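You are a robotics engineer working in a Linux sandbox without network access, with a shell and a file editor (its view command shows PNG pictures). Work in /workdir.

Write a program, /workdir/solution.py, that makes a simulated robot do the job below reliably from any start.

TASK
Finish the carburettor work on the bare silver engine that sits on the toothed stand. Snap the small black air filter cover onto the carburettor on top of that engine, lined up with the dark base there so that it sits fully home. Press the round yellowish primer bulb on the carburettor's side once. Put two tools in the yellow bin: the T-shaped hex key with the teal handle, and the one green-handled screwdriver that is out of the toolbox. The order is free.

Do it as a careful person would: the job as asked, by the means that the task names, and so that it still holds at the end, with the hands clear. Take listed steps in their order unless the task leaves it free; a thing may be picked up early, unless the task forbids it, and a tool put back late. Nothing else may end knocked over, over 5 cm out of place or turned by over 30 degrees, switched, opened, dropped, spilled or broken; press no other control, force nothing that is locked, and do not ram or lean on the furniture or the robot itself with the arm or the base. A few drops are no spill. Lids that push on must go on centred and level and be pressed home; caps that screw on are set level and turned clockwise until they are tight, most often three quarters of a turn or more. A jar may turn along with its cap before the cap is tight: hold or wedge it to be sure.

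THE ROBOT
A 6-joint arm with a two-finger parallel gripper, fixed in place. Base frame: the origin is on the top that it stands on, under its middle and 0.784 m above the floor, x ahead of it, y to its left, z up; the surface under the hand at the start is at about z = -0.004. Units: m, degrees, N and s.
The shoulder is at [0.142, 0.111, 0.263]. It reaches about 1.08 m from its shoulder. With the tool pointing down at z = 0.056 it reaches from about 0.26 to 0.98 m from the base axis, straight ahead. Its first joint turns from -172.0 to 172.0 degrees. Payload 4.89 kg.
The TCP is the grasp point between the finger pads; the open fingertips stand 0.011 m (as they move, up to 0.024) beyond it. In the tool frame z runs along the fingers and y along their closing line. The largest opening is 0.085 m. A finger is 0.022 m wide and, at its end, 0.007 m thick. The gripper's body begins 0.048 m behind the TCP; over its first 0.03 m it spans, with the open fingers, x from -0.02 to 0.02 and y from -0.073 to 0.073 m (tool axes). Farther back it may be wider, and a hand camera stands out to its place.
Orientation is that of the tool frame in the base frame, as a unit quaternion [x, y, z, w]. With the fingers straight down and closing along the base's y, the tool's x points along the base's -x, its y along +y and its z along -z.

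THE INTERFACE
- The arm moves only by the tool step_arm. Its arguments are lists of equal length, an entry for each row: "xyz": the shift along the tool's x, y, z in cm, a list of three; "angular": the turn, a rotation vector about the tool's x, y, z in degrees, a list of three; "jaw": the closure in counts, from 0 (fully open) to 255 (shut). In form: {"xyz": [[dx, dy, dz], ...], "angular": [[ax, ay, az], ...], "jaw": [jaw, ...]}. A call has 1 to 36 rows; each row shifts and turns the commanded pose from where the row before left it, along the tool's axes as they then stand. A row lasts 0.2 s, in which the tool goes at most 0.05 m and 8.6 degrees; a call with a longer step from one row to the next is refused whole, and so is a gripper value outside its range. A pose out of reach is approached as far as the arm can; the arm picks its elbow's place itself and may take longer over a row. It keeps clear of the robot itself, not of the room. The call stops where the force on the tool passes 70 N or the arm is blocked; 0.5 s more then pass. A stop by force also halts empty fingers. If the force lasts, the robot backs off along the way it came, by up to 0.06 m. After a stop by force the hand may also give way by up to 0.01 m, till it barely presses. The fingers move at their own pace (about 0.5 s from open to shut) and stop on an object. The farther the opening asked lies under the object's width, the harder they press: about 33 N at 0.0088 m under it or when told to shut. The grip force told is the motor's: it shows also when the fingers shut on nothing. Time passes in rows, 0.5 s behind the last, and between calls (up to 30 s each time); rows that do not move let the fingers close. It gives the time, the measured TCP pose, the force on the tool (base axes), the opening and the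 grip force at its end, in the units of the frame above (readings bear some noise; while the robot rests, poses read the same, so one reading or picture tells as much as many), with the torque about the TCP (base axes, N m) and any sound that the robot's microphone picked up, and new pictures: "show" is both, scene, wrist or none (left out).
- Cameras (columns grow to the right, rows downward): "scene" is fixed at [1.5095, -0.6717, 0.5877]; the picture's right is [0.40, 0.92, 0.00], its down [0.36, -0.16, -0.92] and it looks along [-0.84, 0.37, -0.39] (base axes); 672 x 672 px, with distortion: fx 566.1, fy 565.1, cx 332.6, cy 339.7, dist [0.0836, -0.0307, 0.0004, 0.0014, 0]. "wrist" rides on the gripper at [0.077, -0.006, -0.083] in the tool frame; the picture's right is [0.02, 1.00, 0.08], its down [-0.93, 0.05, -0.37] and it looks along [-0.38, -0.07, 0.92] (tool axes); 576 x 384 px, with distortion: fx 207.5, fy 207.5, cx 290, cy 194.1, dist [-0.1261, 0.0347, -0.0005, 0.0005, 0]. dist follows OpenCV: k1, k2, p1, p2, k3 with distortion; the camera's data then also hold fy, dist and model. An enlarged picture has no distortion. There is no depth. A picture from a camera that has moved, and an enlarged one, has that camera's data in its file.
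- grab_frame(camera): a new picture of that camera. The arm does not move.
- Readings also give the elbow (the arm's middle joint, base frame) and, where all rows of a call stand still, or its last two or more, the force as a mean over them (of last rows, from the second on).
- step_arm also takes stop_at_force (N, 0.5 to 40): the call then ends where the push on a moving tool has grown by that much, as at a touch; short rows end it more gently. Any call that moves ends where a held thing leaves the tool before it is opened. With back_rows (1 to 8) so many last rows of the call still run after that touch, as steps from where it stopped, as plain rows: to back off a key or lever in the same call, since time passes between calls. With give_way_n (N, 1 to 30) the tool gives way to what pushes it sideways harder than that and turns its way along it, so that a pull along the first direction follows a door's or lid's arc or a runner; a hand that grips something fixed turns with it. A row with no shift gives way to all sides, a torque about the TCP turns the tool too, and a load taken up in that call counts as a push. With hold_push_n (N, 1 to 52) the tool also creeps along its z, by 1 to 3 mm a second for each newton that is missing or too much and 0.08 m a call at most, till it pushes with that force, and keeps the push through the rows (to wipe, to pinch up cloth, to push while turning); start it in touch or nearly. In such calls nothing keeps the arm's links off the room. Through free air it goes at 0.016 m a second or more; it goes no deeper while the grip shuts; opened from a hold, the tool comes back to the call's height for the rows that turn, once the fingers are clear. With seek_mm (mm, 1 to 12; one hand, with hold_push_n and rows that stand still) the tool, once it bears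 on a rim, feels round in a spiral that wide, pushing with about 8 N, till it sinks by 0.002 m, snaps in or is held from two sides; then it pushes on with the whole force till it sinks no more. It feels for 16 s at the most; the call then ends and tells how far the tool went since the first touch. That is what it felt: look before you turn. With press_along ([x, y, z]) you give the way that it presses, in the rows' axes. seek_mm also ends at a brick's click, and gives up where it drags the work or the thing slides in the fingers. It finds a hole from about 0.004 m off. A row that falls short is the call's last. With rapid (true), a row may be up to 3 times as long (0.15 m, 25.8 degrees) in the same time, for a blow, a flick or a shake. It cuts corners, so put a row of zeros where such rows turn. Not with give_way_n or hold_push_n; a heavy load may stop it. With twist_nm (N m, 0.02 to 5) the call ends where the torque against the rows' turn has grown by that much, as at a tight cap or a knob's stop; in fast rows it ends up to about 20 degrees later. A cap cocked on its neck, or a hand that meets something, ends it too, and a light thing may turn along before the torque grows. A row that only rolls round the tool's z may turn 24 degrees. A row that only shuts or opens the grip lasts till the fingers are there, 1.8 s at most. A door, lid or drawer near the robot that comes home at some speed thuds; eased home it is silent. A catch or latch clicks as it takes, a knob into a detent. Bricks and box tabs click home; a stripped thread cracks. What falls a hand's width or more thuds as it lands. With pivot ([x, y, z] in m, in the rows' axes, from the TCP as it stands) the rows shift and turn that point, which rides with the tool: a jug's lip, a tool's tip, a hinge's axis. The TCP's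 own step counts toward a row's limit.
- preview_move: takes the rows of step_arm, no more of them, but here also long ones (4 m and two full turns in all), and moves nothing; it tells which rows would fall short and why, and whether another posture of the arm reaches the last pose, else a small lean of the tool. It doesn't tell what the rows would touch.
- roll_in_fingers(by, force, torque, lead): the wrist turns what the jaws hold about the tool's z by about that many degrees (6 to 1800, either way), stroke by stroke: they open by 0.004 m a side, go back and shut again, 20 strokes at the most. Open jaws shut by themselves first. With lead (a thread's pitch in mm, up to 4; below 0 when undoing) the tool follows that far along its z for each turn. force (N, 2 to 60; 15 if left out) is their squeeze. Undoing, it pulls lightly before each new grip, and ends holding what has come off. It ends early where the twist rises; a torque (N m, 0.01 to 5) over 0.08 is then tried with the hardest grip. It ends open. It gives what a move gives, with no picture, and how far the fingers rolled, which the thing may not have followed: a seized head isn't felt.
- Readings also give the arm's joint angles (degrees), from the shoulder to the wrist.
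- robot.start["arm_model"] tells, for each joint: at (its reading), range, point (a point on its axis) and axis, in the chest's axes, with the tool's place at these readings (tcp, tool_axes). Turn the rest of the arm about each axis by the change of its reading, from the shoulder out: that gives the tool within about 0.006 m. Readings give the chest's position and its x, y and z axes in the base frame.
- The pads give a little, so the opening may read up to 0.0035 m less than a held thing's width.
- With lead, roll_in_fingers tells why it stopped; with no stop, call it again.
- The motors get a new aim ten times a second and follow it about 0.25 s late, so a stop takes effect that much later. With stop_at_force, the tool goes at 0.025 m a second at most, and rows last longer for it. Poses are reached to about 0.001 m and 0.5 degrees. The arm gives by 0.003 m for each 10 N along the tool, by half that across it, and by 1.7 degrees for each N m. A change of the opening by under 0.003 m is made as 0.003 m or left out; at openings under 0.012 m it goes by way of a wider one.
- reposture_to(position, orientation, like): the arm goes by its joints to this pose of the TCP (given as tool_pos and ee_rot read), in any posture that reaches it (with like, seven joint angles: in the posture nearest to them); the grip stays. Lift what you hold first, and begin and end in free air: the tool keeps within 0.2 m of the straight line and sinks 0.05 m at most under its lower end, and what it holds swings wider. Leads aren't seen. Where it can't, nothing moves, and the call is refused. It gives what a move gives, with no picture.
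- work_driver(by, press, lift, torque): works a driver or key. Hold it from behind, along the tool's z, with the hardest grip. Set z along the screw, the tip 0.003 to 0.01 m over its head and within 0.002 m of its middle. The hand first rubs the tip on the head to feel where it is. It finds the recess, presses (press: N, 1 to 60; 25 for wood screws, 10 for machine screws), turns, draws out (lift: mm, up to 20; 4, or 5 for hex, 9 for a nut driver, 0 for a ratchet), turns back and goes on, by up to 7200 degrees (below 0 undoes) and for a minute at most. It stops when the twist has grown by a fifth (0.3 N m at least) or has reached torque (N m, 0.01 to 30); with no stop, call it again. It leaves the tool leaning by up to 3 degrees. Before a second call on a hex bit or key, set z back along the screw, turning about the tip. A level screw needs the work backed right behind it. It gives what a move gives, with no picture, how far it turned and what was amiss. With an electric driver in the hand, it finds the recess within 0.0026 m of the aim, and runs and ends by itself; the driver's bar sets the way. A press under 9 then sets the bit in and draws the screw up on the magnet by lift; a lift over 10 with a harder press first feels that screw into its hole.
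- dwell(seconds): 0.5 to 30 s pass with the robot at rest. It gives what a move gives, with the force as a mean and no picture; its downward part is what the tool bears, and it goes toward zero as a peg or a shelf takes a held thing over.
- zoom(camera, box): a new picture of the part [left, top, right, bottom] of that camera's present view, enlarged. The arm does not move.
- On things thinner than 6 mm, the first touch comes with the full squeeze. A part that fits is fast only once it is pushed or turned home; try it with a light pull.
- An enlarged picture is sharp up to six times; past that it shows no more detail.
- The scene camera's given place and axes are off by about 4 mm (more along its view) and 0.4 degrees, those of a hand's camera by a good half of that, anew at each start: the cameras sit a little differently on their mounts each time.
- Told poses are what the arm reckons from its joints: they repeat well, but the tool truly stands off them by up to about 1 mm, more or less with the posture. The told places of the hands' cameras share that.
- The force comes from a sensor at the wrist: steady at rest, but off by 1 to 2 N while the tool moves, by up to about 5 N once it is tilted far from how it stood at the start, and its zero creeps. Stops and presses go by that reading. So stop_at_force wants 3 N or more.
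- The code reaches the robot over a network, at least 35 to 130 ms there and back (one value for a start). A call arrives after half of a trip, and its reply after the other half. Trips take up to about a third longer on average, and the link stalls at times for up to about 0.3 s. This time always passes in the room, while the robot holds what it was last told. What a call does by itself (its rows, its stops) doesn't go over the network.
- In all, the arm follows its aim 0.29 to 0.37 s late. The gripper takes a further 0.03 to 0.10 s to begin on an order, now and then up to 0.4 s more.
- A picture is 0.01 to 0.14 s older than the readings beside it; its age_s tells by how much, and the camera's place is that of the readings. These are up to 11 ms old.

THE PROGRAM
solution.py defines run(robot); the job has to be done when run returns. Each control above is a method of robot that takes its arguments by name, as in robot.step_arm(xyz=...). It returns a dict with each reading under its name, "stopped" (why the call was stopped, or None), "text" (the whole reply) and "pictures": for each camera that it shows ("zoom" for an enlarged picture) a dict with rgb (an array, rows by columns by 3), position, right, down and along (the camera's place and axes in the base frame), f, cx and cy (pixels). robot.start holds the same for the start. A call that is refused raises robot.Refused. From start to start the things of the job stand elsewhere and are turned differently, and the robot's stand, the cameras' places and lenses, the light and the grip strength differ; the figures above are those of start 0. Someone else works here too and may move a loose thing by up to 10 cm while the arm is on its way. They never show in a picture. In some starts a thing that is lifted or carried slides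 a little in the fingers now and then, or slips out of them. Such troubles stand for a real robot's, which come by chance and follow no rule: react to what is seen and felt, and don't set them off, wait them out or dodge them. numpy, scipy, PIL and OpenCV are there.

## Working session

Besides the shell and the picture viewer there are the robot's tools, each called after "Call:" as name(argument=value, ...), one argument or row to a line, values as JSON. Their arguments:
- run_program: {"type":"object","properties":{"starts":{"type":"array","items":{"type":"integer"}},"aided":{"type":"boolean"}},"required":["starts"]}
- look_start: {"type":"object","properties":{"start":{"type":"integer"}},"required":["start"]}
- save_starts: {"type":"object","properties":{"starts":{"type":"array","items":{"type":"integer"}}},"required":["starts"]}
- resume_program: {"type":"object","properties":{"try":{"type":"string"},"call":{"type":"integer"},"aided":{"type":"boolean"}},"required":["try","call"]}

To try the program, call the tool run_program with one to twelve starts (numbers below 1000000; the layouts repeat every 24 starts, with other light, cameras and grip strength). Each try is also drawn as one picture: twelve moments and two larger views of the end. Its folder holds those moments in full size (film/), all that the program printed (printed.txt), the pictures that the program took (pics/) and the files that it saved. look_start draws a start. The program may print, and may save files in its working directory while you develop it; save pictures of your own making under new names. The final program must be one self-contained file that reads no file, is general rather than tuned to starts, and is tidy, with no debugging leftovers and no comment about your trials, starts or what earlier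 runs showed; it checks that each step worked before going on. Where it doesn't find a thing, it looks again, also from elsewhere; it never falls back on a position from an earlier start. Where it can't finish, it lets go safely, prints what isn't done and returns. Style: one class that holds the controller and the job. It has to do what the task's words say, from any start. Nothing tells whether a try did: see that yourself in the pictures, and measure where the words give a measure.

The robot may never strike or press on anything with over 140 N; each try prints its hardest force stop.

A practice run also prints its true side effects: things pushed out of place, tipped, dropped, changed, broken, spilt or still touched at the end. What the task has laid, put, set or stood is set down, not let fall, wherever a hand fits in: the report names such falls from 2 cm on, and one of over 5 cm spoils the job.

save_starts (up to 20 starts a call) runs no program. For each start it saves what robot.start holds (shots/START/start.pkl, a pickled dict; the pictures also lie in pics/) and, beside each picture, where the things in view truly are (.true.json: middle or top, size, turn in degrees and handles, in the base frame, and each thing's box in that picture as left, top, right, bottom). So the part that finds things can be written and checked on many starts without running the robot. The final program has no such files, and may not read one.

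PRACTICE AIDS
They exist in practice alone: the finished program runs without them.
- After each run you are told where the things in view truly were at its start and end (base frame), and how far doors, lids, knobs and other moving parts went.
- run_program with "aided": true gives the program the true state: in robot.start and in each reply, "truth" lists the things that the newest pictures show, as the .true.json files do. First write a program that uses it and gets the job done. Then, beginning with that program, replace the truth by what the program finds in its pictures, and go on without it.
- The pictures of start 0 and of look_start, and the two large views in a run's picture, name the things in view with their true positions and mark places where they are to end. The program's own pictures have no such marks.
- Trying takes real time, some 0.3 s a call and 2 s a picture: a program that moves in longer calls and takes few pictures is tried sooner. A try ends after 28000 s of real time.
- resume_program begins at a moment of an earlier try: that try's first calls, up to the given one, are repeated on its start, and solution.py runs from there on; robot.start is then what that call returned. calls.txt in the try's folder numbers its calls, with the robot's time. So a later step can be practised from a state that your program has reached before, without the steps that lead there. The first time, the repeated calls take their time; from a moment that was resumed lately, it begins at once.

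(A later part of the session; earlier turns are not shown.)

```bash
cd /workdir && cat src/d_cam.py src/b_vision.py
```

```text
    # ------------------------------------------------------------ looking

    def set_up_cameras(self, pictures):
        self.lens = pictures["wrist"]
        self.mount = np.zeros(6)
        view, scene = make_view(self.lens), make_view(pictures["scene"])
        self.eye, self.eye_axes = self.rot.T @ (view.pos - self.pos), self.rot.T @ view.axes
        self.views, self.scans, self.news = [scene], [], {}
        watched = on_level(scene, scene.centre, 0.1)
        self.bearing = heading(unit((watched - self.shoulder) * FLAT) + unit((self.pos - self.shoulder) * FLAT))
        self.stations = list(STATIONS)

    def hand_view(self, picture):
        """A view of the hand's camera, with the part that the gripper hides marked."""
        view = make_view(picture)
        riding = SimpleNamespace(f=view.f, centre=view.centre, pos=self.eye, axes=self.eye_axes)
        half, tip = self.width / 2, tip_reach(self.width)
        boxes = [block([-0.022, 0.022], [-0.08, 0.08], [-0.07, -0.048])]
        for side in (1, -1):
            boxes += [block([-0.013, 0.013], side * (half + np.array([-0.002, 0.016])), [tip - 0.04, tip + 0.002]),
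                      block([-0.02, 0.02], side * (half + np.array([-0.002, 0.036])), [-0.06, tip - 0.034])]
        for box in boxes:
            cv2.fillConvexPoly(view.open, cv2.convexHull(project(remounted(riding, self.mount), box).astype(np.int32)), 0)
        return remounted(view, self.mount)

    def picture(self):
        return self.hand_view(self.robot.grab_frame(camera="wrist")["pictures"]["wrist"])

    def close_up(self, point, half):
        """An enlarged view of what lies round a point."""
        local = ((point[:3] - self.true_pos) @ self.true_rot - self.eye) @ self.eye_axes
        flat = local[:2] / local[2]
        flat *= np.polyval([self.lens["dist"][1], self.lens["dist"][0], 1], flat @ flat)
        size = np.array(self.lens["rgb"].shape[1::-1])
        middle = np.clip(flat * self.lens["f"] + [self.lens["cx"], self.lens["cy"]], 0, size)
        box = np.clip(middle + np.array([[-1], [1]]) * half * self.lens["f"] / local[2], 0, size)
        return self.hand_view(self.robot.zoom(camera="wrist", box=box.astype(int).ravel().tolist())["pictures"]["zoom"])

    def look_at(self, point, distance, yaw=None):
        """Bring the hand's camera over a point, as steeply as the arm can; with a yaw, about that way round."""
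        point = point[:3]
        yaws, lean, side, aim, farther = block(np.radians(range(0, 360, 20)), np.arange(0, 0.9, 0.2), (0, -0.9, 0.9),
                                               (-0.2, 0.1, -0.45), (1, 1.3)).T
        rot = turn(lean[:, None] * about_z(heading(point - self.shoulder) + side - np.pi / 2)[..., 0]) @ hand_axes(yaws)
        sight = unit(rot[..., 2] + aim[:, None] * rot[..., 0])
        pos = point - sight * distance * farther[:, None] - rot @ self.eye
        twist = abs(self.joints(pos, rot)[:, 5] - self.joints(self.pos, self.rot)[5])
        cost = 2 * np.arccos(np.minimum(-sight[:, 2], 0.98)) + lean + 2 * farther
        cost += 9 * abs(aim - 0.1) if self.held else 2 * abs(aim + 0.2)
        cost += 0.1 * twist if yaw is None else np.arccos(np.cos(yaws - yaw))
        cost += 3 * (self.gap(point - sight[:, None] * np.arange(0.08, distance, 0.02)[:, None], 0.02) < 0)
        for best in self.rank(pos, rot, cost, self.body(None if self.held else 0.085), 0, 0.03, 0.01, 4)[0]:
            if self.route(pos[best], rot[best]) is not None:
                self.travel(pos[best], rot[best])
                if not self.held and self.opening < 0.085:
                    self.set_jaw(0.085)
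                return True
        return False

    def scan(self):
        """Two pictures from a few centimetres apart, for the map of the room."""
        step = 0.045 * self.rot @ self.eye_axes[:, 0]
        free = self.clearance(self.joints(self.pos + [step, -step], np.stack([self.rot] * 2)), self.body())
        side = 1 if free[0] >= min(free[1], 0.02) else -1
        pair = [self.picture()]
        self.views.append(pair[0])
        if free.max() > 0.005:
            self.slide(self.pos + side * step, step=0.046, settle=2)
            pair.append(self.picture())
            self.scans.append(stereo(*pair[::side]))
            self.room = standing(self.scans, self.table)
            self.map_obstacles()
        return pair

    def survey(self, around, within):
        """Scan the part of the bench nearest to a bearing that is still to be looked at. Tells whether there was one."""
        bearing = min(self.stations, key=lambda angle: abs(angle - around), default=np.inf)
        if abs(bearing - around) > within:
            return False
        self.stations.remove(bearing)
        for radius, lean in sorted([(0.45, 0), (0.74, 0.15)], key=lambda at: abs(at[0] - apart(self.pos, self.shoulder))):
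            pos, rot = self.shoulder * FLAT + about_z(bearing) @ [radius, 0, 0.48], hand_axes(bearing + np.pi, -lean)
            if self.clearance(self.joints(pos, rot)[None], self.body())[0] > 0 and self.route(pos, rot) is not None:
                self.travel(pos, rot)
                self.scan()
        return True

    def note(self, kind, pose):
        """Remember where a thing is, and the points that it takes up."""
        if kind is BIN:
            points = BIN.walls * MM * self.bin_size / BIN.size
            space = block(*(np.linspace(-half, half, 16) for half in self.bin_size[:2] / 2 + 0.01), np.arange(0, 0.2, 0.02))
            for name in self.in_bin():
                old, tool = self.poses[BIN.name], self.poses[name]
                move = np.r_[pose[:3], pose[3] - old[3]]
                self.poses[name] = np.r_[placed(tool[:3] - old[:3], move), tool[3] + move[3]]
                self.known[name] = placed(self.known[name] - old[:3], move)
        elif kind is BASE:
            points, space = ENGINE, np.vstack([ENGINE, block(range(-60, 101, 20), range(-60, 61, 20), range(-30, 71, 20)) * MM])
        else:
            ways = unit(block((-1, 0, 1), (-1, 0, 1), (0.01, 1)))
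            space = points = MM * np.vstack(kind.balls[:, None, :3] + kind.balls[:, None, 3:] * ways)
        self.poses[kind.name], self.known[kind.name] = pose, placed(points, pose)
        self.explained = np.vstack([self.explained, placed(space, pose)])
        self.map_obstacles()

    def lose(self, name):
        """Forget where a thing was; it is to be sought under the hand first."""
        self.known.pop(name, None)
        self.poses[name] = np.r_[self.true_pos[:2], self.table, 0]
        self.news[name], self.stations = len(self.views), list(STATIONS)

    def map_obstacles(self, without=None):
        """Obstacles are the things whose shape is known, and the scanned points where none of them has been."""
        room = self.room[cKDTree(self.explained).query(self.room, distance_upper_bound=0.018)[0] > 0.018]
        moved = without or self.held and self.held.kind
        skipped = [moved and moved.name] + (self.in_bin() if moved is BIN else [])
        self.tree = cKDTree(np.vstack([room, *(self.known[name] for name in self.known if name not in skipped)]))

    def in_bin(self):
        return [name for name in (KEY.name, DRIVER.name) if name in self.known and self.over_bin(self.poses[name])]

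    def over_bin(self, points, margin=0.0):
        if BIN.name not in self.known:
            return np.zeros(points.shape[:-1], bool)
        pose = self.poses[BIN.name]
        return (abs((points[..., :3] - pose[:3]) @ about_z(pose[3])) < self.bin_size / 2 + margin)[..., :2].all(-1)

    def ground(self, spot, radius):
        """Heights over the bench of the scanned points round a spot."""
        return np.hstack([[], *(scan.points[apart(scan.points, spot) < radius, 2] - self.table for scan in self.scans)])

    def on_bare_bench(self, spot):
        heights = self.ground(spot, 0.08)
        bare = len(heights) < 20 or np.mean(abs(heights) < 0.014) > 0.35 * np.mean(heights < 0.1)
        return self.over_bin(spot) or bare and apart(spot, self.shoulder) > 0.22

    def open_spots(self):
        """Poses on the bench within easy reach, headed away from the robot, and how cluttered each looks."""
        radius, bearing = block(np.arange(0.45, 0.8, 0.04), self.bearing + np.arange(-0.7, 0.71, 0.1)).T
        spots = self.shoulder * FLAT + radius[:, None] * about_z(bearing)[..., 0] + self.table * UP
        flat = [np.mean(np.r_[abs(self.ground(spot, 0.09)) < 0.012, np.zeros(20)]) for spot in spots]
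        return np.c_[spots, bearing], 1 - np.array(flat)

    # ------------------------------------------------------------ finding

    def sightings(self, kind):
        """Places where the pictures so far suggest that a thing is, the likeliest first."""
        last = self.poses.get(kind.name)
        if last is not None:
            yield last
        views = self.views[self.news.get(kind.name, 0):]
        if kind is BASE:
            heights = self.room[:, 2] - self.table
            tall, tops = self.room[heights > 0.2], self.room[(heights > 0.26) & (heights < 0.33)]
            for top in tops[np.argsort(-cKDTree(tall).query_ball_point(tops, 0.09, return_length=True))]:
                yield np.median(tops[apart(tops, top) < 0.08], axis=0)
        elif kind is COVER:
            around = np.r_[(self.poses.get(BASE.name, self.pos) if last is None else last)[:2], self.table]
            steep = [view for view in views if view.axes[2, 2] < -0.6]
            for reach, count in ((0.3, 2), (0.7, 8)) if steep else ():
                yield from filter(self.on_bare_bench, search_edges(steep, kind.plan, around, reach, 0.0025)[:count])
        else:
            seen = [patch for view in views for patch in patches(view, kind, self.table) if apart(patch[1], self.shoulder) < 1.35]
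            merits = [sum(1 - misfit for misfit, other in seen if apart(other, spot) < 0.4 * kind.patch[0]) - own
                      - (0 if last is None else 5 * apart(spot, last)) for own, spot in seen]
            spots = [seen[index][1] for index in np.argsort(merits)[::-1]]
            yield from spots if kind is BIN else filter(self.on_bare_bench, spots)

    def locate(self, kind, spot, reach=0.06):
        """A thing's pose near a spot from one close-up, or None if it is not there."""
        if kind is BASE:
            view = self.close_up(spot, 0.05 + reach / 2)
            for guess in search_edges([view], kind.marks, spot[:3], reach, 0.001)[:1]:
                pose, merit = fit_base(view, guess)
                log("base", pose, merit)
                if merit > 0.85:
                    self.base_view = view
                    return pose
            return None
        view = self.close_up(spot, reach + (0.045 if kind is COVER else 0.07))
        guesses = [spot] if kind.name in self.known and reach < 0.05 else []
        for guess in guesses + search_edges([view], kind.plan if kind is COVER else kind.marks, spot[:3], reach, 0.0014)[:3]:
            if kind is COVER:
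                pose, merit = fit_lying(view, COVER, guess, [1.2, 0.6])
                upturned, rim = fit_lying(view, UPTURNED_COVER, guess, [2.5, 1.2, 0.6])
                self.upturned = rim > max(merit + 0.11, 1.1)
                log(kind.name, pose, merit, rim)
                if self.upturned or merit > 0.85:
                    return upturned if self.upturned else pose
            else:
                pose, merit = fit_lying(view, kind, guess, [2.5, 1.4, 0.7])
                handle = sample(view.rgb, project(view, placed(kind.handle * MM, pose))[None])
                log(kind.name, pose, merit)
                if merit > 0.6 and coloured(handle, GREEN_OR_TEAL if self.over_bin(pose) else kind.colour).mean() > 0.35:
                    return pose
        return None

    def locate_bin(self, views, spot):
        """The bin's pose from views that show it whole, or None; its size is measured the first time."""
        for _, guess in sorted(patches(views[0], BIN, self.table), key=lambda patch: apart(patch[1], spot))[:1]:
            new = self.bin_size is None
            pose, size, merit = fit_bin(views, guess, BIN.size if new else self.bin_size, 0.05 if new else 0.002)
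            log("bin", pose, size, merit)
            if merit > 0.45:
                self.bin_size = size
                return pose
        return None

    def find(self, kind):
        """Look for a thing until a close look confirms it."""
        tried = []
        distance, height = (0.43, 0.04) if kind is BIN else (0.24, 0) if kind is BASE else (0.3, 0)
        around = heading(self.poses[kind.name][:3] - self.shoulder) if kind.name in self.poses else self.bearing
        for count in range(14):
            if count == 1 and kind.name in self.known:  # it may have been moved, so the older pictures are of no use
                self.news[kind.name], self.stations = len(self.views) - 1, list(STATIONS)
            if count % 3 == 2:
                self.views.append(make_view(self.robot.grab_frame(camera="scene")["pictures"]["scene"]))
                self.survey(around, 1.7)
            for spot in self.sightings(kind):
                if sum(apart(spot, old) < 0.04 for old in tried) <= count // 5:
                    break
            else:
                self.survey(around, 1.7)
                continue
            tried.append(spot)
            if self.look_at(spot[:3] + height * UP, distance, None if count < 5 else 2.0 * count):
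                pair = self.scan()
                pose = self.locate_bin(pair, spot) if kind is BIN else self.locate(kind, spot, 0.06 if kind is BASE else 0.085)
                if pose is not None and (kind in (BIN, BASE) or self.on_bare_bench(pose)):
                    self.note(kind, pose)
                    return pose
        raise LookupError(f"the {kind.name} is nowhere to be seen")

    def calibrate(self):
        """Find how the hand's camera really sits from the carburettor's base, seen from several sides."""
        pose = self.find(BASE)
        corners = block((-0.03, 0.03), (-0.03, 0.03), [0])
        shots = [(self.base_view, project(self.base_view, placed(corners, pose)))]
        for twist in (-1.8, 0, 1.8):
            if self.look_at(pose, 0.15, heading(self.shoulder - pose[:3]) + twist):
                seen = self.locate(BASE, pose, 0.02)
                if seen is not None:
                    shots.append((self.base_view, project(self.base_view, placed(corners, seen))))

        def misses(v):
            off = [(project(remounted(view, v[4:]), placed(corners, v[:4])) - pixels) * np.linalg.norm(view.pos - pose[:3]) / view.f
                   for view, pixels in shots]
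            return np.r_[np.ravel(off) / 0.0003, v[4:] / [0.002, 0.002, 0.003, 0.004, 0.004, 0.004]]

        best = least_squares(misses, np.r_[pose, self.mount], loss="soft_l1", f_scale=2, x_scale=MM).x
        log("mount", best[4:] * 1000, "res", abs(misses(best)).max())
        self.mount = best[4:]
        self.note(BASE, best[:4])

    def feel_bench(self):
        """Touch the bench at a free spot: that gives its height, and how far along the hand the camera sits."""
        spots, rough = self.open_spots()
        spots, rot = spots[:, :3], hand_axes(spots[:, 3] + np.pi)
        for kind in (KEY, DRIVER):
            rough += 0.03 / (0.01 + apart(spots, next(self.sightings(kind), self.shoulder)))
        for best in self.rank(spots + 0.025 * UP, rot, 3 * rough, self.body(0.085), 0.15 * UP, 0.04, 0.02)[0]:
            seen = self.poses[BASE.name][2] - BASE.height
            self.travel(spots[best] + 0.1 * UP, rot[best])
            self.opening = 0
            self.slide(spots[best] * FLAT + (seen + tip_reach(0) + 0.012) * UP, settle=3)
            if self.press_on(-UP, 3, 0.024, 2 * MM):
                self.table = self.true_pos[2] - tip_reach(0)
                self.mount[:3] += (seen - self.table) * self.eye_axes[2]
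                self.note(BASE, self.poses[BASE.name] + (self.table - seen) * np.r_[UP, 0])
            log("table", seen, self.table)
            self.slide(self.pos + 0.1 * UP, step=0.04, settle=0)
# ---------------------------------------------------------------- pictures

def make_view(picture):
    """A picture without lens distortion, with its camera's data."""
    rgb = np.ascontiguousarray(picture["rgb"], np.uint8)
    f, centre = picture["f"], np.array([picture["cx"], picture["cy"]])
    if picture.get("dist") is not None:
        lens = np.array([[f, 0, centre[0]], [0, picture.get("fy", f), centre[1]], [0, 0, 1]])
        plain = np.array([[f, 0, centre[0]], [0, f, centre[1]], [0, 0, 1]])
        rgb = cv2.undistort(rgb, lens, np.array(picture["dist"], float), None, plain)
    axes = np.array([picture["right"], picture["down"], picture["along"]], float).T
    return SimpleNamespace(rgb=rgb, f=f, centre=centre, pos=np.array(picture["position"], float), axes=axes,
                           open=np.ones(rgb.shape[:2], np.uint8))


def remounted(view, mount):
    """The view with its camera shifted by mount[:3] and turned by mount[3:], in its own axes."""
    return SimpleNamespace(**{**vars(view), "pos": view.pos + view.axes @ mount[:3], "axes": view.axes @ turn(mount[3:])})


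def coloured(rgb, colour):
    """Which pixels have a colour; that is a list of shades, each a range of hue and a least saturation."""
    hue, saturation, value = cv2.split(cv2.cvtColor(rgb.astype(np.float32), cv2.COLOR_RGB2HSV))
    shades = [(hue > low) & (hue < high) & (saturation > least) for low, high, least in colour]
    return np.any(shades, axis=0) & (saturation * value > 11)


def project(view, points):
    local = (points - view.pos) @ view.axes
    return view.f * local[..., :2] / np.maximum(local[..., 2:], 1e-3) + view.centre


def rays(view, pixels):
    flat = (np.asarray(pixels, float) - view.centre) / view.f
    return np.concatenate([flat, np.ones_like(flat[..., :1])], -1) @ view.axes.T


def on_level(view, pixels, height):
    """Where the pixels' rays meet a level plane."""
    ray = rays(view, pixels)
    return view.pos + ray * (height - view.pos[2]) / np.minimum(ray[..., 2:], -1e-3)


def sample(image, pixels, order=cv2.INTER_LINEAR):
    """The image at a 2-D array of pixel positions; zero outside it."""
    return cv2.remap(image, np.clip(pixels, -9, 9999).astype(np.float32), None, order)


def stereo(left, right):
    """A depth picture (zero where unknown) from two views a few centimetres apart, with its points."""
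    base = right.pos - left.pos
    x = unit(base)
    y = unit(np.cross(left.axes[:, 2], x))
    scan = SimpleNamespace(f=left.f, centre=left.centre, pos=left.pos, axes=np.stack([x, y, np.cross(x, y)], 1))
    rows, columns = np.indices(left.open.shape)
    ray = rays(scan, np.stack([columns, rows], -1))
    seen = [project(view, view.pos + ray) for view in (left, right)]
    images = [np.pad(sample(view.rgb, at), ((0, 0), (80, 0), (0, 0))) for view, at in zip((left, right), seen)]
    matcher = cv2.StereoSGBM_create(0, 80, 5, P1=300, P2=1500, disp12MaxDiff=1, preFilterCap=63, uniquenessRatio=20,
                                    speckleWindowSize=80, speckleRange=1, mode=cv2.STEREO_SGBM_MODE_HH)
    shift = matcher.compute(*images)[:, 80:] / 16
    free = [sample(view.open, at, cv2.INTER_NEAREST) > 0 for view, at in zip((left, right), seen)]
    good = (shift > 4) & (columns > shift + 2) & free[0] & free[1][rows, np.clip(columns - shift, 0, columns).astype(int)]
    good &= ndimage.maximum_filter(shift, 3) - ndimage.minimum_filter(np.where(good, shift, 99), 3) < 1.5
    scan.depth = np.where(good, left.f * np.linalg.norm(base) / np.maximum(shift, 1), 0).astype(np.float32)
    scan.nearest = ndimage.minimum_filter(np.where(good, scan.depth, 9), 3) % 9
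    scan.points = thinned(left.pos + ray[good] * scan.depth[good, None], 0.008, 3)
    scan.noise = 0.008 + 0.07 * ((scan.points - scan.pos) @ scan.axes[:, 2]) ** 2
    return scan


def thinned(points, cell, least=1):
    """The mean point of each cell that holds at least so many points."""
    keys = (np.floor(points / cell).astype(np.int64) + 4096) @ [2 ** 26, 2 ** 13, 1]
    _, index, count = np.unique(keys, return_inverse=True, return_counts=True)
    means = np.stack([np.bincount(index, column) for column in points.T], -1) / count[:, None]
    return means[count >= least]


def agreed(points, scans):
    """The points that the scans confirm rather than see through; near scans count most."""
    votes = np.zeros(len(points))
    for scan in scans:
        depth = (points - scan.pos) @ scan.axes[:, 2]
        pixels = np.round(project(scan, points)).astype(int)
        within = (depth > 0.1) & (pixels >= 0).all(1) & (pixels < scan.depth.shape[::-1]).all(1)
        column, row = pixels[within].T
        depth = depth[within]
        slack = 0.008 + 0.07 * depth ** 2
        met, passed = abs(scan.depth[row, column] - depth) < slack, scan.nearest[row, column] > depth + 1.5 * slack
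        votes[within] += (met - 1.5 * passed) / np.maximum(depth, 0.3) ** 2
    return points[votes > 0]


def standing(scans, table):
    """The points of what stands on the bench, without the specks that wrong matches leave."""
    everything, noise = np.vstack([scan.points for scan in scans]), np.hstack([scan.noise for scan in scans])
    points = agreed(thinned(everything[(everything[:, 2] > table + noise) & (noise < 0.15)], 0.007), scans)
    near = cKDTree(everything[:, :2]).query(points[:, :2], 16)[1]
    raised = np.average(everything[near, 2] > table + 0.01, weights=noise[near] ** -2, axis=1)
    points = points[(raised > 0.7) | (points[:, 2] > table + 0.05)]
    return points[cKDTree(points).query(points, [12])[0][:, 0] < 0.04]
```

```bash
cd /workdir && cat mk.sh x1.py x2.py src/y_log.py src/z_main.py ed.py chk.py pu.py trk.py; ls runs | tail -5
```

```text
#!/bin/bash
# usage: mk.sh [main-file]
cd /workdir; cat src/[a-w]_*.py src/y_log.py ${1:-src/z_main.py} > solution.py; python -c "import ast;ast.parse(open('solution.py').read())"
@recorded
def run(robot):
    CarburettorJob(robot).run()
@recorded
def run(robot):
    j = CarburettorJob.__new__(CarburettorJob)
    j.robot, j.clicked, j.snapped, j.held, j.opening, j.barred = robot, False, False, None, 0, []
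    j.read(robot.dwell(seconds=0.5)); j.pos, j.rot, j.free_force = j.true_pos, j.true_rot, j.force
    home = j.pos.copy(); way = about_z(np.radians(-125))[:, 1]; side = np.cross(UP, way)
    def show(o):
        t = robot.grab_frame(camera="scene")["truth"]
        print(o + str((j.snapped, j.width, [(x["centre"], x["yaw"], x["tilt"]) for x in t if x["name"] in ("air filter cover",)])))
    for off in (4, 8, 15, -8, -15, 0):
        j.trim(home + off * MM * way + 0.004 * UP, j.rot)
        j.press_on(-UP, 20 if off else 4, 0.03, 2.5 * MM)
        show(f"{off} pushed {(j.true_pos[2] - home[2]) * 1000:.1f}")
        j.slide(j.true_pos + 0.5 * MM * UP, settle=0)
        j.set_jaw(0.074); j.rest(4); show("   released")
        if off:
            j.set_jaw(0); j.slide(j.pos + 0.012 * UP)
    j.slide(j.pos + 0.035 * UP); j.set_jaw(0); show("up")
    for i in range(20):
        j.slide(j.pos - 2.5 * MM * UP, settle=2)
        if j.force[2] > 3: show(f"press {j.force}")
        if j.force[2] > 24: break


np.set_printoptions(suppress=True, precision=4, linewidth=200)
import sys, builtins
LOG = sys.stdout if "mont" in globals() else open("log.txt", "w")
def print(*a, **k):
    builtins.print(*a, **k)
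    if not k and LOG is not sys.stdout: log("!!", *a)
def log(*a):
    if len(a) == 1 and isinstance(a[0], str) and not a[0]: return
    print(f"[{Rec.n}]", *[np.round(x, 4) if isinstance(x, (float, np.floating, list)) and not (isinstance(x, list) and x and isinstance(x[0], str)) else x for x in a], file=LOG, flush=True)


class Rec:
    n = 0
    def __init__(s, robot):
        s.robot, s.start, s.Refused, s.calls = robot, robot.start, robot.Refused, []
    def __getattr__(s, name):
        def call(**kw):
            Rec.n += 1
            r = getattr(s.robot, name)(**kw)
            s.calls.append((name, kw, r))
            return r
        return call
    def save(s):
        import pickle
        pickle.dump(dict(start=s.start, calls=s.calls), open("rec.pkl", "wb"))


def recorded(main):
    def go(robot):
        r = Rec(robot)
        try:
            main(r)
        finally:
            r.save()
    return go


def run(robot):
    CarburettorJob(robot).run()
def sub(p,a,b):
    import glob
    p=glob.glob(f'/workdir/src/{p}*')[0] if not p.endswith('.py') else p
    s=open(p).read(); assert s.count(a)>=1,(p,a); open(p,'w').write(s.replace(a,b))
def between(p,a,b,new):
    import glob
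    p=glob.glob(f'/workdir/src/{p}*')[0]
    s=open(p).read(); i=s.index(a); k=s.index(b,i+1) if b else len(s); open(p,'w').write(s[:i]+new+s[k:])
import pickle,glob,sys,re,numpy as np,collections
N={'four millimetre tee hex key':'key','short green screwdriver':'drv'}
for f in sorted(glob.glob(f'runs/{sys.argv[1]}_start*/rec.pkl'),key=lambda f:[int(x) for x in re.findall(r'\d+',f)]):
    d=pickle.load(open(f,'rb')); rel={}; heard=[]; stops=[]; fmax=0; binp=None
    for i,(n,k,r) in enumerate(d['calls']):
        T={t['name']:t for t in r.get('truth') or []}
        binp=T.get('parts bin',binp)
        for nm in N:
            if nm in T and binp:
                a=np.radians(binp['yaw']); v=np.array(T[nm]['centre'])-binp['centre']
                rel[N[nm]]=[int(1000*x) for x in (v[0]*np.cos(a)+v[1]*np.sin(a),-v[0]*np.sin(a)+v[1]*np.cos(a),T[nm]['centre'][2]-binp['foot_top_z'][0])]
        if r.get('heard'): heard.append(f"{i+1}:{','.join(r['heard']) if isinstance(r['heard'],list) else r['heard']}")
        if r.get('stopped'): stops.append(f"{i+1}:{str(r['stopped'])[:28]}")
        if 'leant on' in r['text']: stops.append(f"{i+1}:LEANT")
        if 'contact_force' in r: fmax=max(fmax,np.linalg.norm(r['contact_force']))
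    print(f[5:-8],len(d['calls']),rel,' '.join(heard),'| F%.0f'%fmax,[s for s in stops if 'force on the tool changed' not in s and 'force on the tool chan' not in s] or '')
    for l in open(f.replace('rec.pkl','log.txt')):
        if '!!' in l or 'Error' in l: print('     ',l.strip()[:150])
import sys,re,glob
f=sorted(glob.glob(f'runs/*_start{sys.argv[1]}/log.txt'))[-1]; a,b=int(sys.argv[2]),int(sys.argv[3]); o=''
for l in open(f):
    m=re.match(r'\[(\d+)\]',l)
    if not m or not a<=int(m[1])<=b: continue
    m=re.search(r'push (\S+) \[(.*?)\] (\w+)',l)
    if m:
        F=[float(x) for x in m[2].split()]
        if F[2]>3: o+=' %.1f:%.0f%s'%(float(m[1]),F[2],'*' if m[3]=='True' else ''); last=F
    else:
        if o: print('   push',o,last[:2]); o=''
        print(l.strip().replace('np.float64','').replace('array','')[:150])
if o: print('   push',o)
from dev import *
import sys
s=int(sys.argv[1]); R=Replay(s); a,b=(int(x) for x in sys.argv[2:4]); j=CarburettorJob(R)
N=dict(carb='carburettor',key='four millimetre tee hex key',drv='short green screwdriver',bin='parts bin',cov='air filter cover',eng='bare engine')
last={}
for i,(n,k,r) in enumerate(R.calls):
    if 'tool_pos' in r: j.read(r)
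    if a<=i+1<=b and n!='step_arm':
        for q in sys.argv[4:]:
            t=tr(r,N.get(q,q))
            if t and last.get(q)!=(t['centre'],t.get('yaw')):
                last[q]=(t['centre'],t.get('yaw')); d=(np.array(t['centre'])-j.true_pos)@j.true_rot
                print(i+1,q,t['centre'],t.get('yaw'),t.get('tilt'),t.get('foot_top_z'),*(('in hand',(d*1000).round(1),j.width) if np.linalg.norm(d)<0.08 else ()))
032_start55
033_start55
034_start55
035_start55
036_start55
```

```bash
cd /workdir && cat runs/036_start55/printed.txt | cut -c1-170; python pu.py 54 0 2000 | tail -42 | cut -c1-170
```

```text
4 pushed -10.6(False, 0.0601, [([0.476, -0.225, 0.297], -125.0, 1)])
   released(False, 0.0744, [([0.476, -0.224, 0.298], -125.0, 1)])
8 pushed -10.7(False, 0.0601, [([0.479, -0.228, 0.297], -125.0, 1)])
   released(False, 0.0744, [([0.478, -0.227, 0.298], -125.0, 1)])
15 pushed -12.0(False, 0.0605, [([0.485, -0.231, 0.297], -125.0, 1)])
   released(False, 0.074, [([0.484, -0.23, 0.298], -125.0, 1)])
-8 pushed -12.4(False, 0.0605, [([0.466, -0.219, 0.298], -124.0, 1)])
   released(False, 0.074, [([0.465, -0.218, 0.298], -124.0, 1)])
-15 pushed -13.3(False, 0.0608, [([0.46, -0.214, 0.298], -124.0, 1)])
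   released(False, 0.0744, [([0.459, -0.213, 0.298], -124.0, 1)])
0 pushed -10.7(False, 0.0605, [([0.472, -0.223, 0.301], -124.0, 1)])
   released(False, 0.074, [([0.471, -0.222, 0.301], -124.0, 0)])
up(False, 0.0, [([0.474, -0.22, 0.301], -118.0, 0)])
press [-0.71 -0.13  6.91](False, 0.0, [([0.474, -0.22, 0.301], -118.0, 0)])
press [-1.54  0.26 11.3 ](False, 0.0, [([0.474, -0.22, 0.301], -118.0, 1)])
press [-2.28  0.83 14.85](True, 0.0, [([0.474, -0.22, 0.3], -118.0, 0)])
press [-2.63  1.29 21.42](True, 0.0, [([0.474, -0.22, 0.3], -118.0, 1)])
press [-2.89  1.82 26.08](True, 0.0, [([0.474, -0.22, 0.3], -118.0, 1)])
[108] screwdriver [ 0.4859 -0.4796 -0.0088  1.5554] 1.1679
[108] plan screwdriver 1.5384 ((0.4188790204786391), ([-0.035 ,  0.0026,  0.027 ]), ([ 0.    , -0.1392, -0.9903]))
[110] screwdriver [ 0.4871 -0.4794 -0.0088  1.5559] 1.1943
[118] gripped screwdriver 0.0189 [-0.38 -0.4   0.07] 28.0 [-0.0001  0.0006 -0.0008]
[119] berth [ 0.024  -0.0723  0.0343] 81.0545 [-0.1422 -0.3382 -0.9303]
[121] check bin 61 0.8197 0.918
[128] put down screwdriver [ 0.0001 -0.001  -0.0015] [-1.69  0.34  5.57]
[134] bin [ 0.8342 -0.5815 -0.0088 -2.4806] [0.1523 0.2483 0.138 ] 0.7879
[135] screwdriver [ 0.7835 -0.5737  0.0069 -1.1207] 1.4168
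[137] base [ 0.4359 -0.2756  0.2792  0.8574] 1.4283
[142] air filter cover [ 0.2762 -0.3958 -0.0088  1.4941] 1.1981 0.6885
[142] plan air filter cover 0.3 ((0.3), ([-0.    ,  0.001 ,  0.0196]), ([ 0., -0., -1.]))
[144] air filter cover [ 0.2766 -0.3962 -0.0088  1.4971] 0.9026 0.856
[152] gripped air filter cover 0.0605 [-0.51 -0.18 -0.86] 27.9 [ 0.0004 -0.0003 -0.0002]
[156] screw [-1.0698 10.0503  0.    ] 0.981
   push  0.8:7 0.7:12 0.5:19 0.4:23 -1.3:26 -4.5:27 [-3.89, 4.2]
[169] screw [ 0.8335 -3.2135  0.    ] 1.3397
   push  -0.1:3 -0.4:9 -0.5:14 -0.7:19 -1.3:24 -1.5:28 -1.6:36 [-2.95, 4.71]
[185] screw [ 0.2178 -3.5584  0.    ] 1.2494
   push  -1.4:6 -1.6:12 -1.7:17 -1.8:24 -2.3:28 -2.4:33 -2.7:38 -2.8:43 -2.8:49 [-2.74, 5.91]
[204] screw [ 0.0326 -0.1312  0.    ] 1.2354
   push  -0.7:7 -0.9:14 -1.0:19 -1.2:25 -1.4:31 -1.5:36 [-4.84, 3.05]
[219] screw [ 0.3206 -0.0785  0.    ] 1.2471
   push  -0.9:7 -1.1:15 -1.2:19 -1.8:23 -2.0:28 -2.1:36 [-1.97, 4.22]
[235] screw [ 0.4192 -0.2847  0.    ] 1.2128
   push  -1.2:7 -1.5:12 -1.9:16 -2.2:21 -2.2:28 -2.2:33 [-2.02, 3.49]
[250] screw [-0.963   0.1301  0.    ] 1.2494
   push  -0.7:8 -0.9:13 -1.2:18 -1.4:23 -1.7:28 -2.1:35 [-4.29, 4.49]
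[266] screw [1.9441 0.5983 0.    ] 1.1866
[268] !! Trying again: the cover has not snapped on.
[272] base [ 0.4369 -0.2758  0.2791  0.8476] 1.3956
[272] !! Trying again: no way to bring the air filter cover to its place.
[276] base [ 0.4371 -0.2759  0.279   0.849 ] 1.3943
[276] !! Trying again: no way to bring the air filter cover to its place.
[284] put down air filter cover [0.0006 0.0003 0.0019] [-0.89  1.29  5.62]
[290] base [ 0.4369 -0.2757  0.2794  0.8486] 1.4437
[295] air filter cover [ 0.2721 -0.3955 -0.0069  1.5204] 1.1567 1.0197
[295] plan air filter cover 0.6181 ((0.6181355240893764), ([0.    , 0.0099, 0.0212]), ([-0.    , -0.2079, -0.9781]))
[297] air filter cover [ 0.2728 -0.3954 -0.0069  1.5225] 1.4812 1.141
[305] gripped air filter cover 0.0621 [ 0.05 -0.29  0.1 ] 28.4 [-0.0004  0.0007 -0.0002]
[308] screw [ 0.6664 -1.7962  0.    ] 1.304
   push  2.6:5 2.3:10 1.9:14 0.6:19 0.4:23 0.1:30*
```

```bash
cd /workdir && for f in runs/02[4-9]_*/log.txt runs/03[01]_*/log.txt; do echo -n "${f:5:12} "; grep -A1 "gripped air" $f | grep "screw \[" | sed 's/.*screw //' | tr '\n' ' '; echo; done | awk 'NF>1' | cut -c1-150; python trk.py 54 140 310 cov | cut -c1-150;  python trk.py 63 140 400 cov | cut -c1-150
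```

```text
029_start1/l [0.0364 2.2334 0.    ] 1.2222 
029_start5/l [-0.0986  2.5816  0.    ] 1.2709 
030_start41/ [0.1513 3.1049 0.    ] 1.0282 
030_start43/ [-0.279   2.3633  0.    ] 1.2923 
030_start44/ [-0.0843 13.3358  0.    ] 1.0164 
030_start49/ [ 0.329  13.4599  0.    ] 0.8586 
030_start50/ [-0.4004 -0.7525  0.    ] 1.3293 
030_start51/ [-0.3891  0.9272  0.    ] 1.1386 
030_start52/ [-0.6211 -1.0774  0.    ] 0.8445 
030_start53/ [-0.6802  2.1211  0.    ] 1.344 
031_start54/ [-1.0698 10.0503  0.    ] 0.981 [ 0.6664 -1.7962  0.    ] 1.304 
031_start55/ [-0.144  -0.9358  0.    ] 1.1751 
031_start56/ [-0.9067  3.0876  0.    ] 1.3492 
031_start57/ [ 0.0621 -0.5995  0.    ] 1.2963 
031_start58/ [-0.172  1.461  0.   ] 1.3576 
031_start59/ [-0.1515 -1.5825  0.    ] 1.1048 
031_start60/ [-0.4205  3.1172  0.    ] 1.3377 
031_start61/ [-0.8528  1.4771  0.    ] 1.1421 
031_start62/ [-0.5988  1.9193  0.    ] 1.3627 
031_start63/ [0.0551 5.4366 0.    ] 0.7685 [0.2832 4.6084 0.    ] 1.1783 
031_start64/ [-0.4844  2.5486  0.    ] 1.3018 
031_start66/ [-0.3885  2.8102  0.    ] 1.2274 
141 cov [0.276, -0.396, 0.004] 86.0 0 [-0.009, 0.018]
156 cov [0.44, -0.279, 0.32] -131.0 3 [0.304, 0.335] in hand [3.7 0.1 9.2] 0.058
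169 cov [0.432, -0.274, 0.292] -131.0 1 [0.278, 0.307] in hand [ 5.3 -0.1  4.4] 0.0589
185 cov [0.436, -0.277, 0.295] -131.0 1 [0.281, 0.31] in hand [5.3 0.2 1.9] 0.0589
204 cov [0.439, -0.279, 0.295] -131.0 1 [0.281, 0.309] in hand [5.9 0.3 1.1] 0.0589
219 cov [0.437, -0.277, 0.296] -131.0 1 [0.281, 0.31] in hand [5.5 0.7 0.6] 0.0584
235 cov [0.44, -0.28, 0.295] -131.0 1 [0.281, 0.31] in hand [5.7 0.8 1.5] 0.0584
250 cov [0.44, -0.277, 0.295] -131.0 1 [0.281, 0.309] in hand [5.5 0.8 1.3] 0.0584
266 cov [0.438, -0.28, 0.295] -131.0 4 [0.279, 0.311] in hand [5.  0.2 1.2] 0.0584
272 cov [0.366, -0.221, 0.341] -130.0 2 [0.325, 0.356] in hand [5.3 0.7 1. ] 0.0584
276 cov [0.368, -0.221, 0.341] -130.0 2 [0.326, 0.357] in hand [5.5 0.3 1.5] 0.0584
292 cov [0.272, -0.396, 0.004] 87.0 0 [-0.009, 0.018]
308 cov [0.437, -0.275, 0.32] -131.0 0 [0.306, 0.334] in hand [ 7.7  0.1 11.8] 0.0621
156 cov [0.95, 0.013, 0.012] -2.0 0 [-0.001, 0.026]
172 cov [0.879, -0.193, 0.333] 105.0 0 [0.32, 0.347] in hand [-6.6 -0.1 16.2] 0.0616
186 cov [0.885, -0.192, 0.301] 105.0 1 [0.286, 0.315] in hand [-7.   0.  15.5] 0.0616
205 cov [0.868, -0.197, 0.3] 107.0 2 [0.285, 0.315] in hand [5.8 0.4 7.1] 0.0564
226 cov [0.882, -0.193, 0.3] 107.0 1 [0.286, 0.315] in hand [6.4 0.7 7. ] 0.0564
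245 cov [0.886, -0.192, 0.3] 107.0 1 [0.286, 0.315] in hand [5.7 0.2 5.8] 0.0564
262 cov [0.881, -0.193, 0.301] 107.0 0 [0.287, 0.315] in hand [5.8 0.8 5.3] 0.0564
280 cov [0.881, -0.195, 0.301] 107.0 0 [0.287, 0.315] in hand [5.3 0.9 5.6] 0.0564
299 cov [0.881, -0.192, 0.3] 107.0 1 [0.286, 0.315] in hand [ 5.8 -0.1  4.2] 0.0564
305 cov [0.891, -0.108, 0.346] 171.0 30 [0.313, 0.378] in hand [5.5 0.6 3.7] 0.0564
307 cov [0.881, -0.196, 0.328] 109.0 1 [0.314, 0.342] in hand [7.7 0.5 3.4] 0.0557
321 cov [0.886, -0.195, 0.3] 109.0 1 [0.286, 0.315] in hand [ 8.1 -0.2  3.2] 0.0557
339 cov [0.882, -0.195, 0.3] 109.0 1 [0.286, 0.315] in hand [8.1 0.  2.8] 0.0557
360 cov [0.881, -0.195, 0.301] 109.0 1 [0.286, 0.315] in hand [7.7 0.5 1.1] 0.056
377 cov [0.886, -0.195, 0.301] 109.0 0 [0.287, 0.314] in hand [ 7.2 -0.   1.2] 0.0557
394 cov [0.879, -0.196, 0.303] 109.0 1 [0.289, 0.317] in hand [ 8.6 -0.1  1.7] 0.0553
```

```bash
cd /workdir && for s in 44 49 41 60; do echo == $s; python pu.py $s 0 2000 | sed -n '/plan air/,$p' | cut -c1-150;  python trk.py $s 100 400 cov | grep "in hand" | cut -c1-150; done
```

```text
== 44
[130] plan air filter cover 0.0015 ((0.001456250928684597), ([-0.    ,  0.008 ,  0.0193]), ([ 0., -0., -1.]))
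[132] air filter cover [ 0.8249 -0.0289 -0.0001  5.5566] 1.0339 0.8937
[140] gripped air filter cover 0.0624 [-0.28 -0.12  0.34] 33.1 [ 0.0001 -0.0003  0.0003]
[143] screw [-0.0843 13.3358  0.    ] 1.0164
   push  9.2:11 9.2:17 9.2:20 9.1:25 9.0:29 [-0.59, 2.51]
[152] screw [  0.0891 -12.6561   0.    ] 1.289
   push  1.1:7 1.0:10 0.8:15 -0.5:17* -0.5:22*
143 cov [0.846, -0.224, 0.324] 105.0 6 [0.306, 0.342] in hand [-8.1  0.2 14.9] 0.0583
152 cov [0.858, -0.223, 0.301] 105.0 1 [0.287, 0.316] in hand [-7.8  0.4 17.3] 0.0581
== 49
[134] plan air filter cover 0.8872 ((0.8871899958296225), ([-0.    , -0.0002,  0.0207]), ([ 0.    ,  0.1045, -0.9945]))
[136] air filter cover [ 0.3246 -0.338  -0.0084  1.7084] 1.2674 0.8966
[143] gripped air filter cover 0.06 [ 0.61 -0.62 -0.43] 33.3 [ 0.0002 -0.     -0.0001]
[147] screw [ 0.329  13.4599  0.    ] 0.8586
   push  6.3:6 5.9:11 5.7:15 4.4:20*
147 cov [0.475, -0.192, 0.318] -119.0 4 [0.301, 0.334] in hand [ 7.8  0.3 13.1] 0.0559
== 41
[137] plan air filter cover 0.1257 ((0.12566370614359174), ([-0.    ,  0.0092,  0.0204]), ([ 0.    , -0.1045, -0.9945]))
[140] air filter cover [ 0.8525 -0.1498 -0.0008  5.4995] 1.0164 0.9015
[148] gripped air filter cover 0.0623 [-0.87  0.32  0.34] 31.6 [-0.0004  0.0002 -0.0004]
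[151] screw [0.1513 3.1049 0.    ] 1.0282
   push  0.3:4 0.2:7 0.2:11 0.1:15 0.1:19 0.0:23 0.0:28 [-2.37, 2.43]
[164] screw [ 0.4516 -4.0626  0.    ] 1.0751
   push  1.2:5 1.1:9 -0.3:12 -0.4:15 -0.5:19 -0.7:24 -1.3:26*
151 cov [0.85, -0.353, 0.33] 98.0 0 [0.316, 0.344] in hand [-9.1 -0.1  9.4] 0.0623
164 cov [0.852, -0.354, 0.299] 98.0 1 [0.285, 0.314] in hand [-9.3 -0.5  9.4] 0.0623
== 60
[131] plan air filter cover 0.1405 ((0.14045044423058095), ([-0.    ,  0.0068,  0.0204]), ([ 0.    ,  0.1045, -0.9945]))
[133] air filter cover [ 0.8386 -0.0245 -0.0083  5.4642] 1.1566 1.0033
[141] gripped air filter cover 0.0616 [-0.02  0.64  0.44] 36.3 [-0.0009  0.0001  0.0002]
[144] screw [-0.4205  3.1172  0.    ] 1.3377
   push  1.8:8 1.5:11 0.3:14 -0.4:18*
144 cov [0.843, -0.226, 0.326] 101.0 0 [0.312, 0.34] in hand [-5.  -0.7  6.7] 0.0616
```

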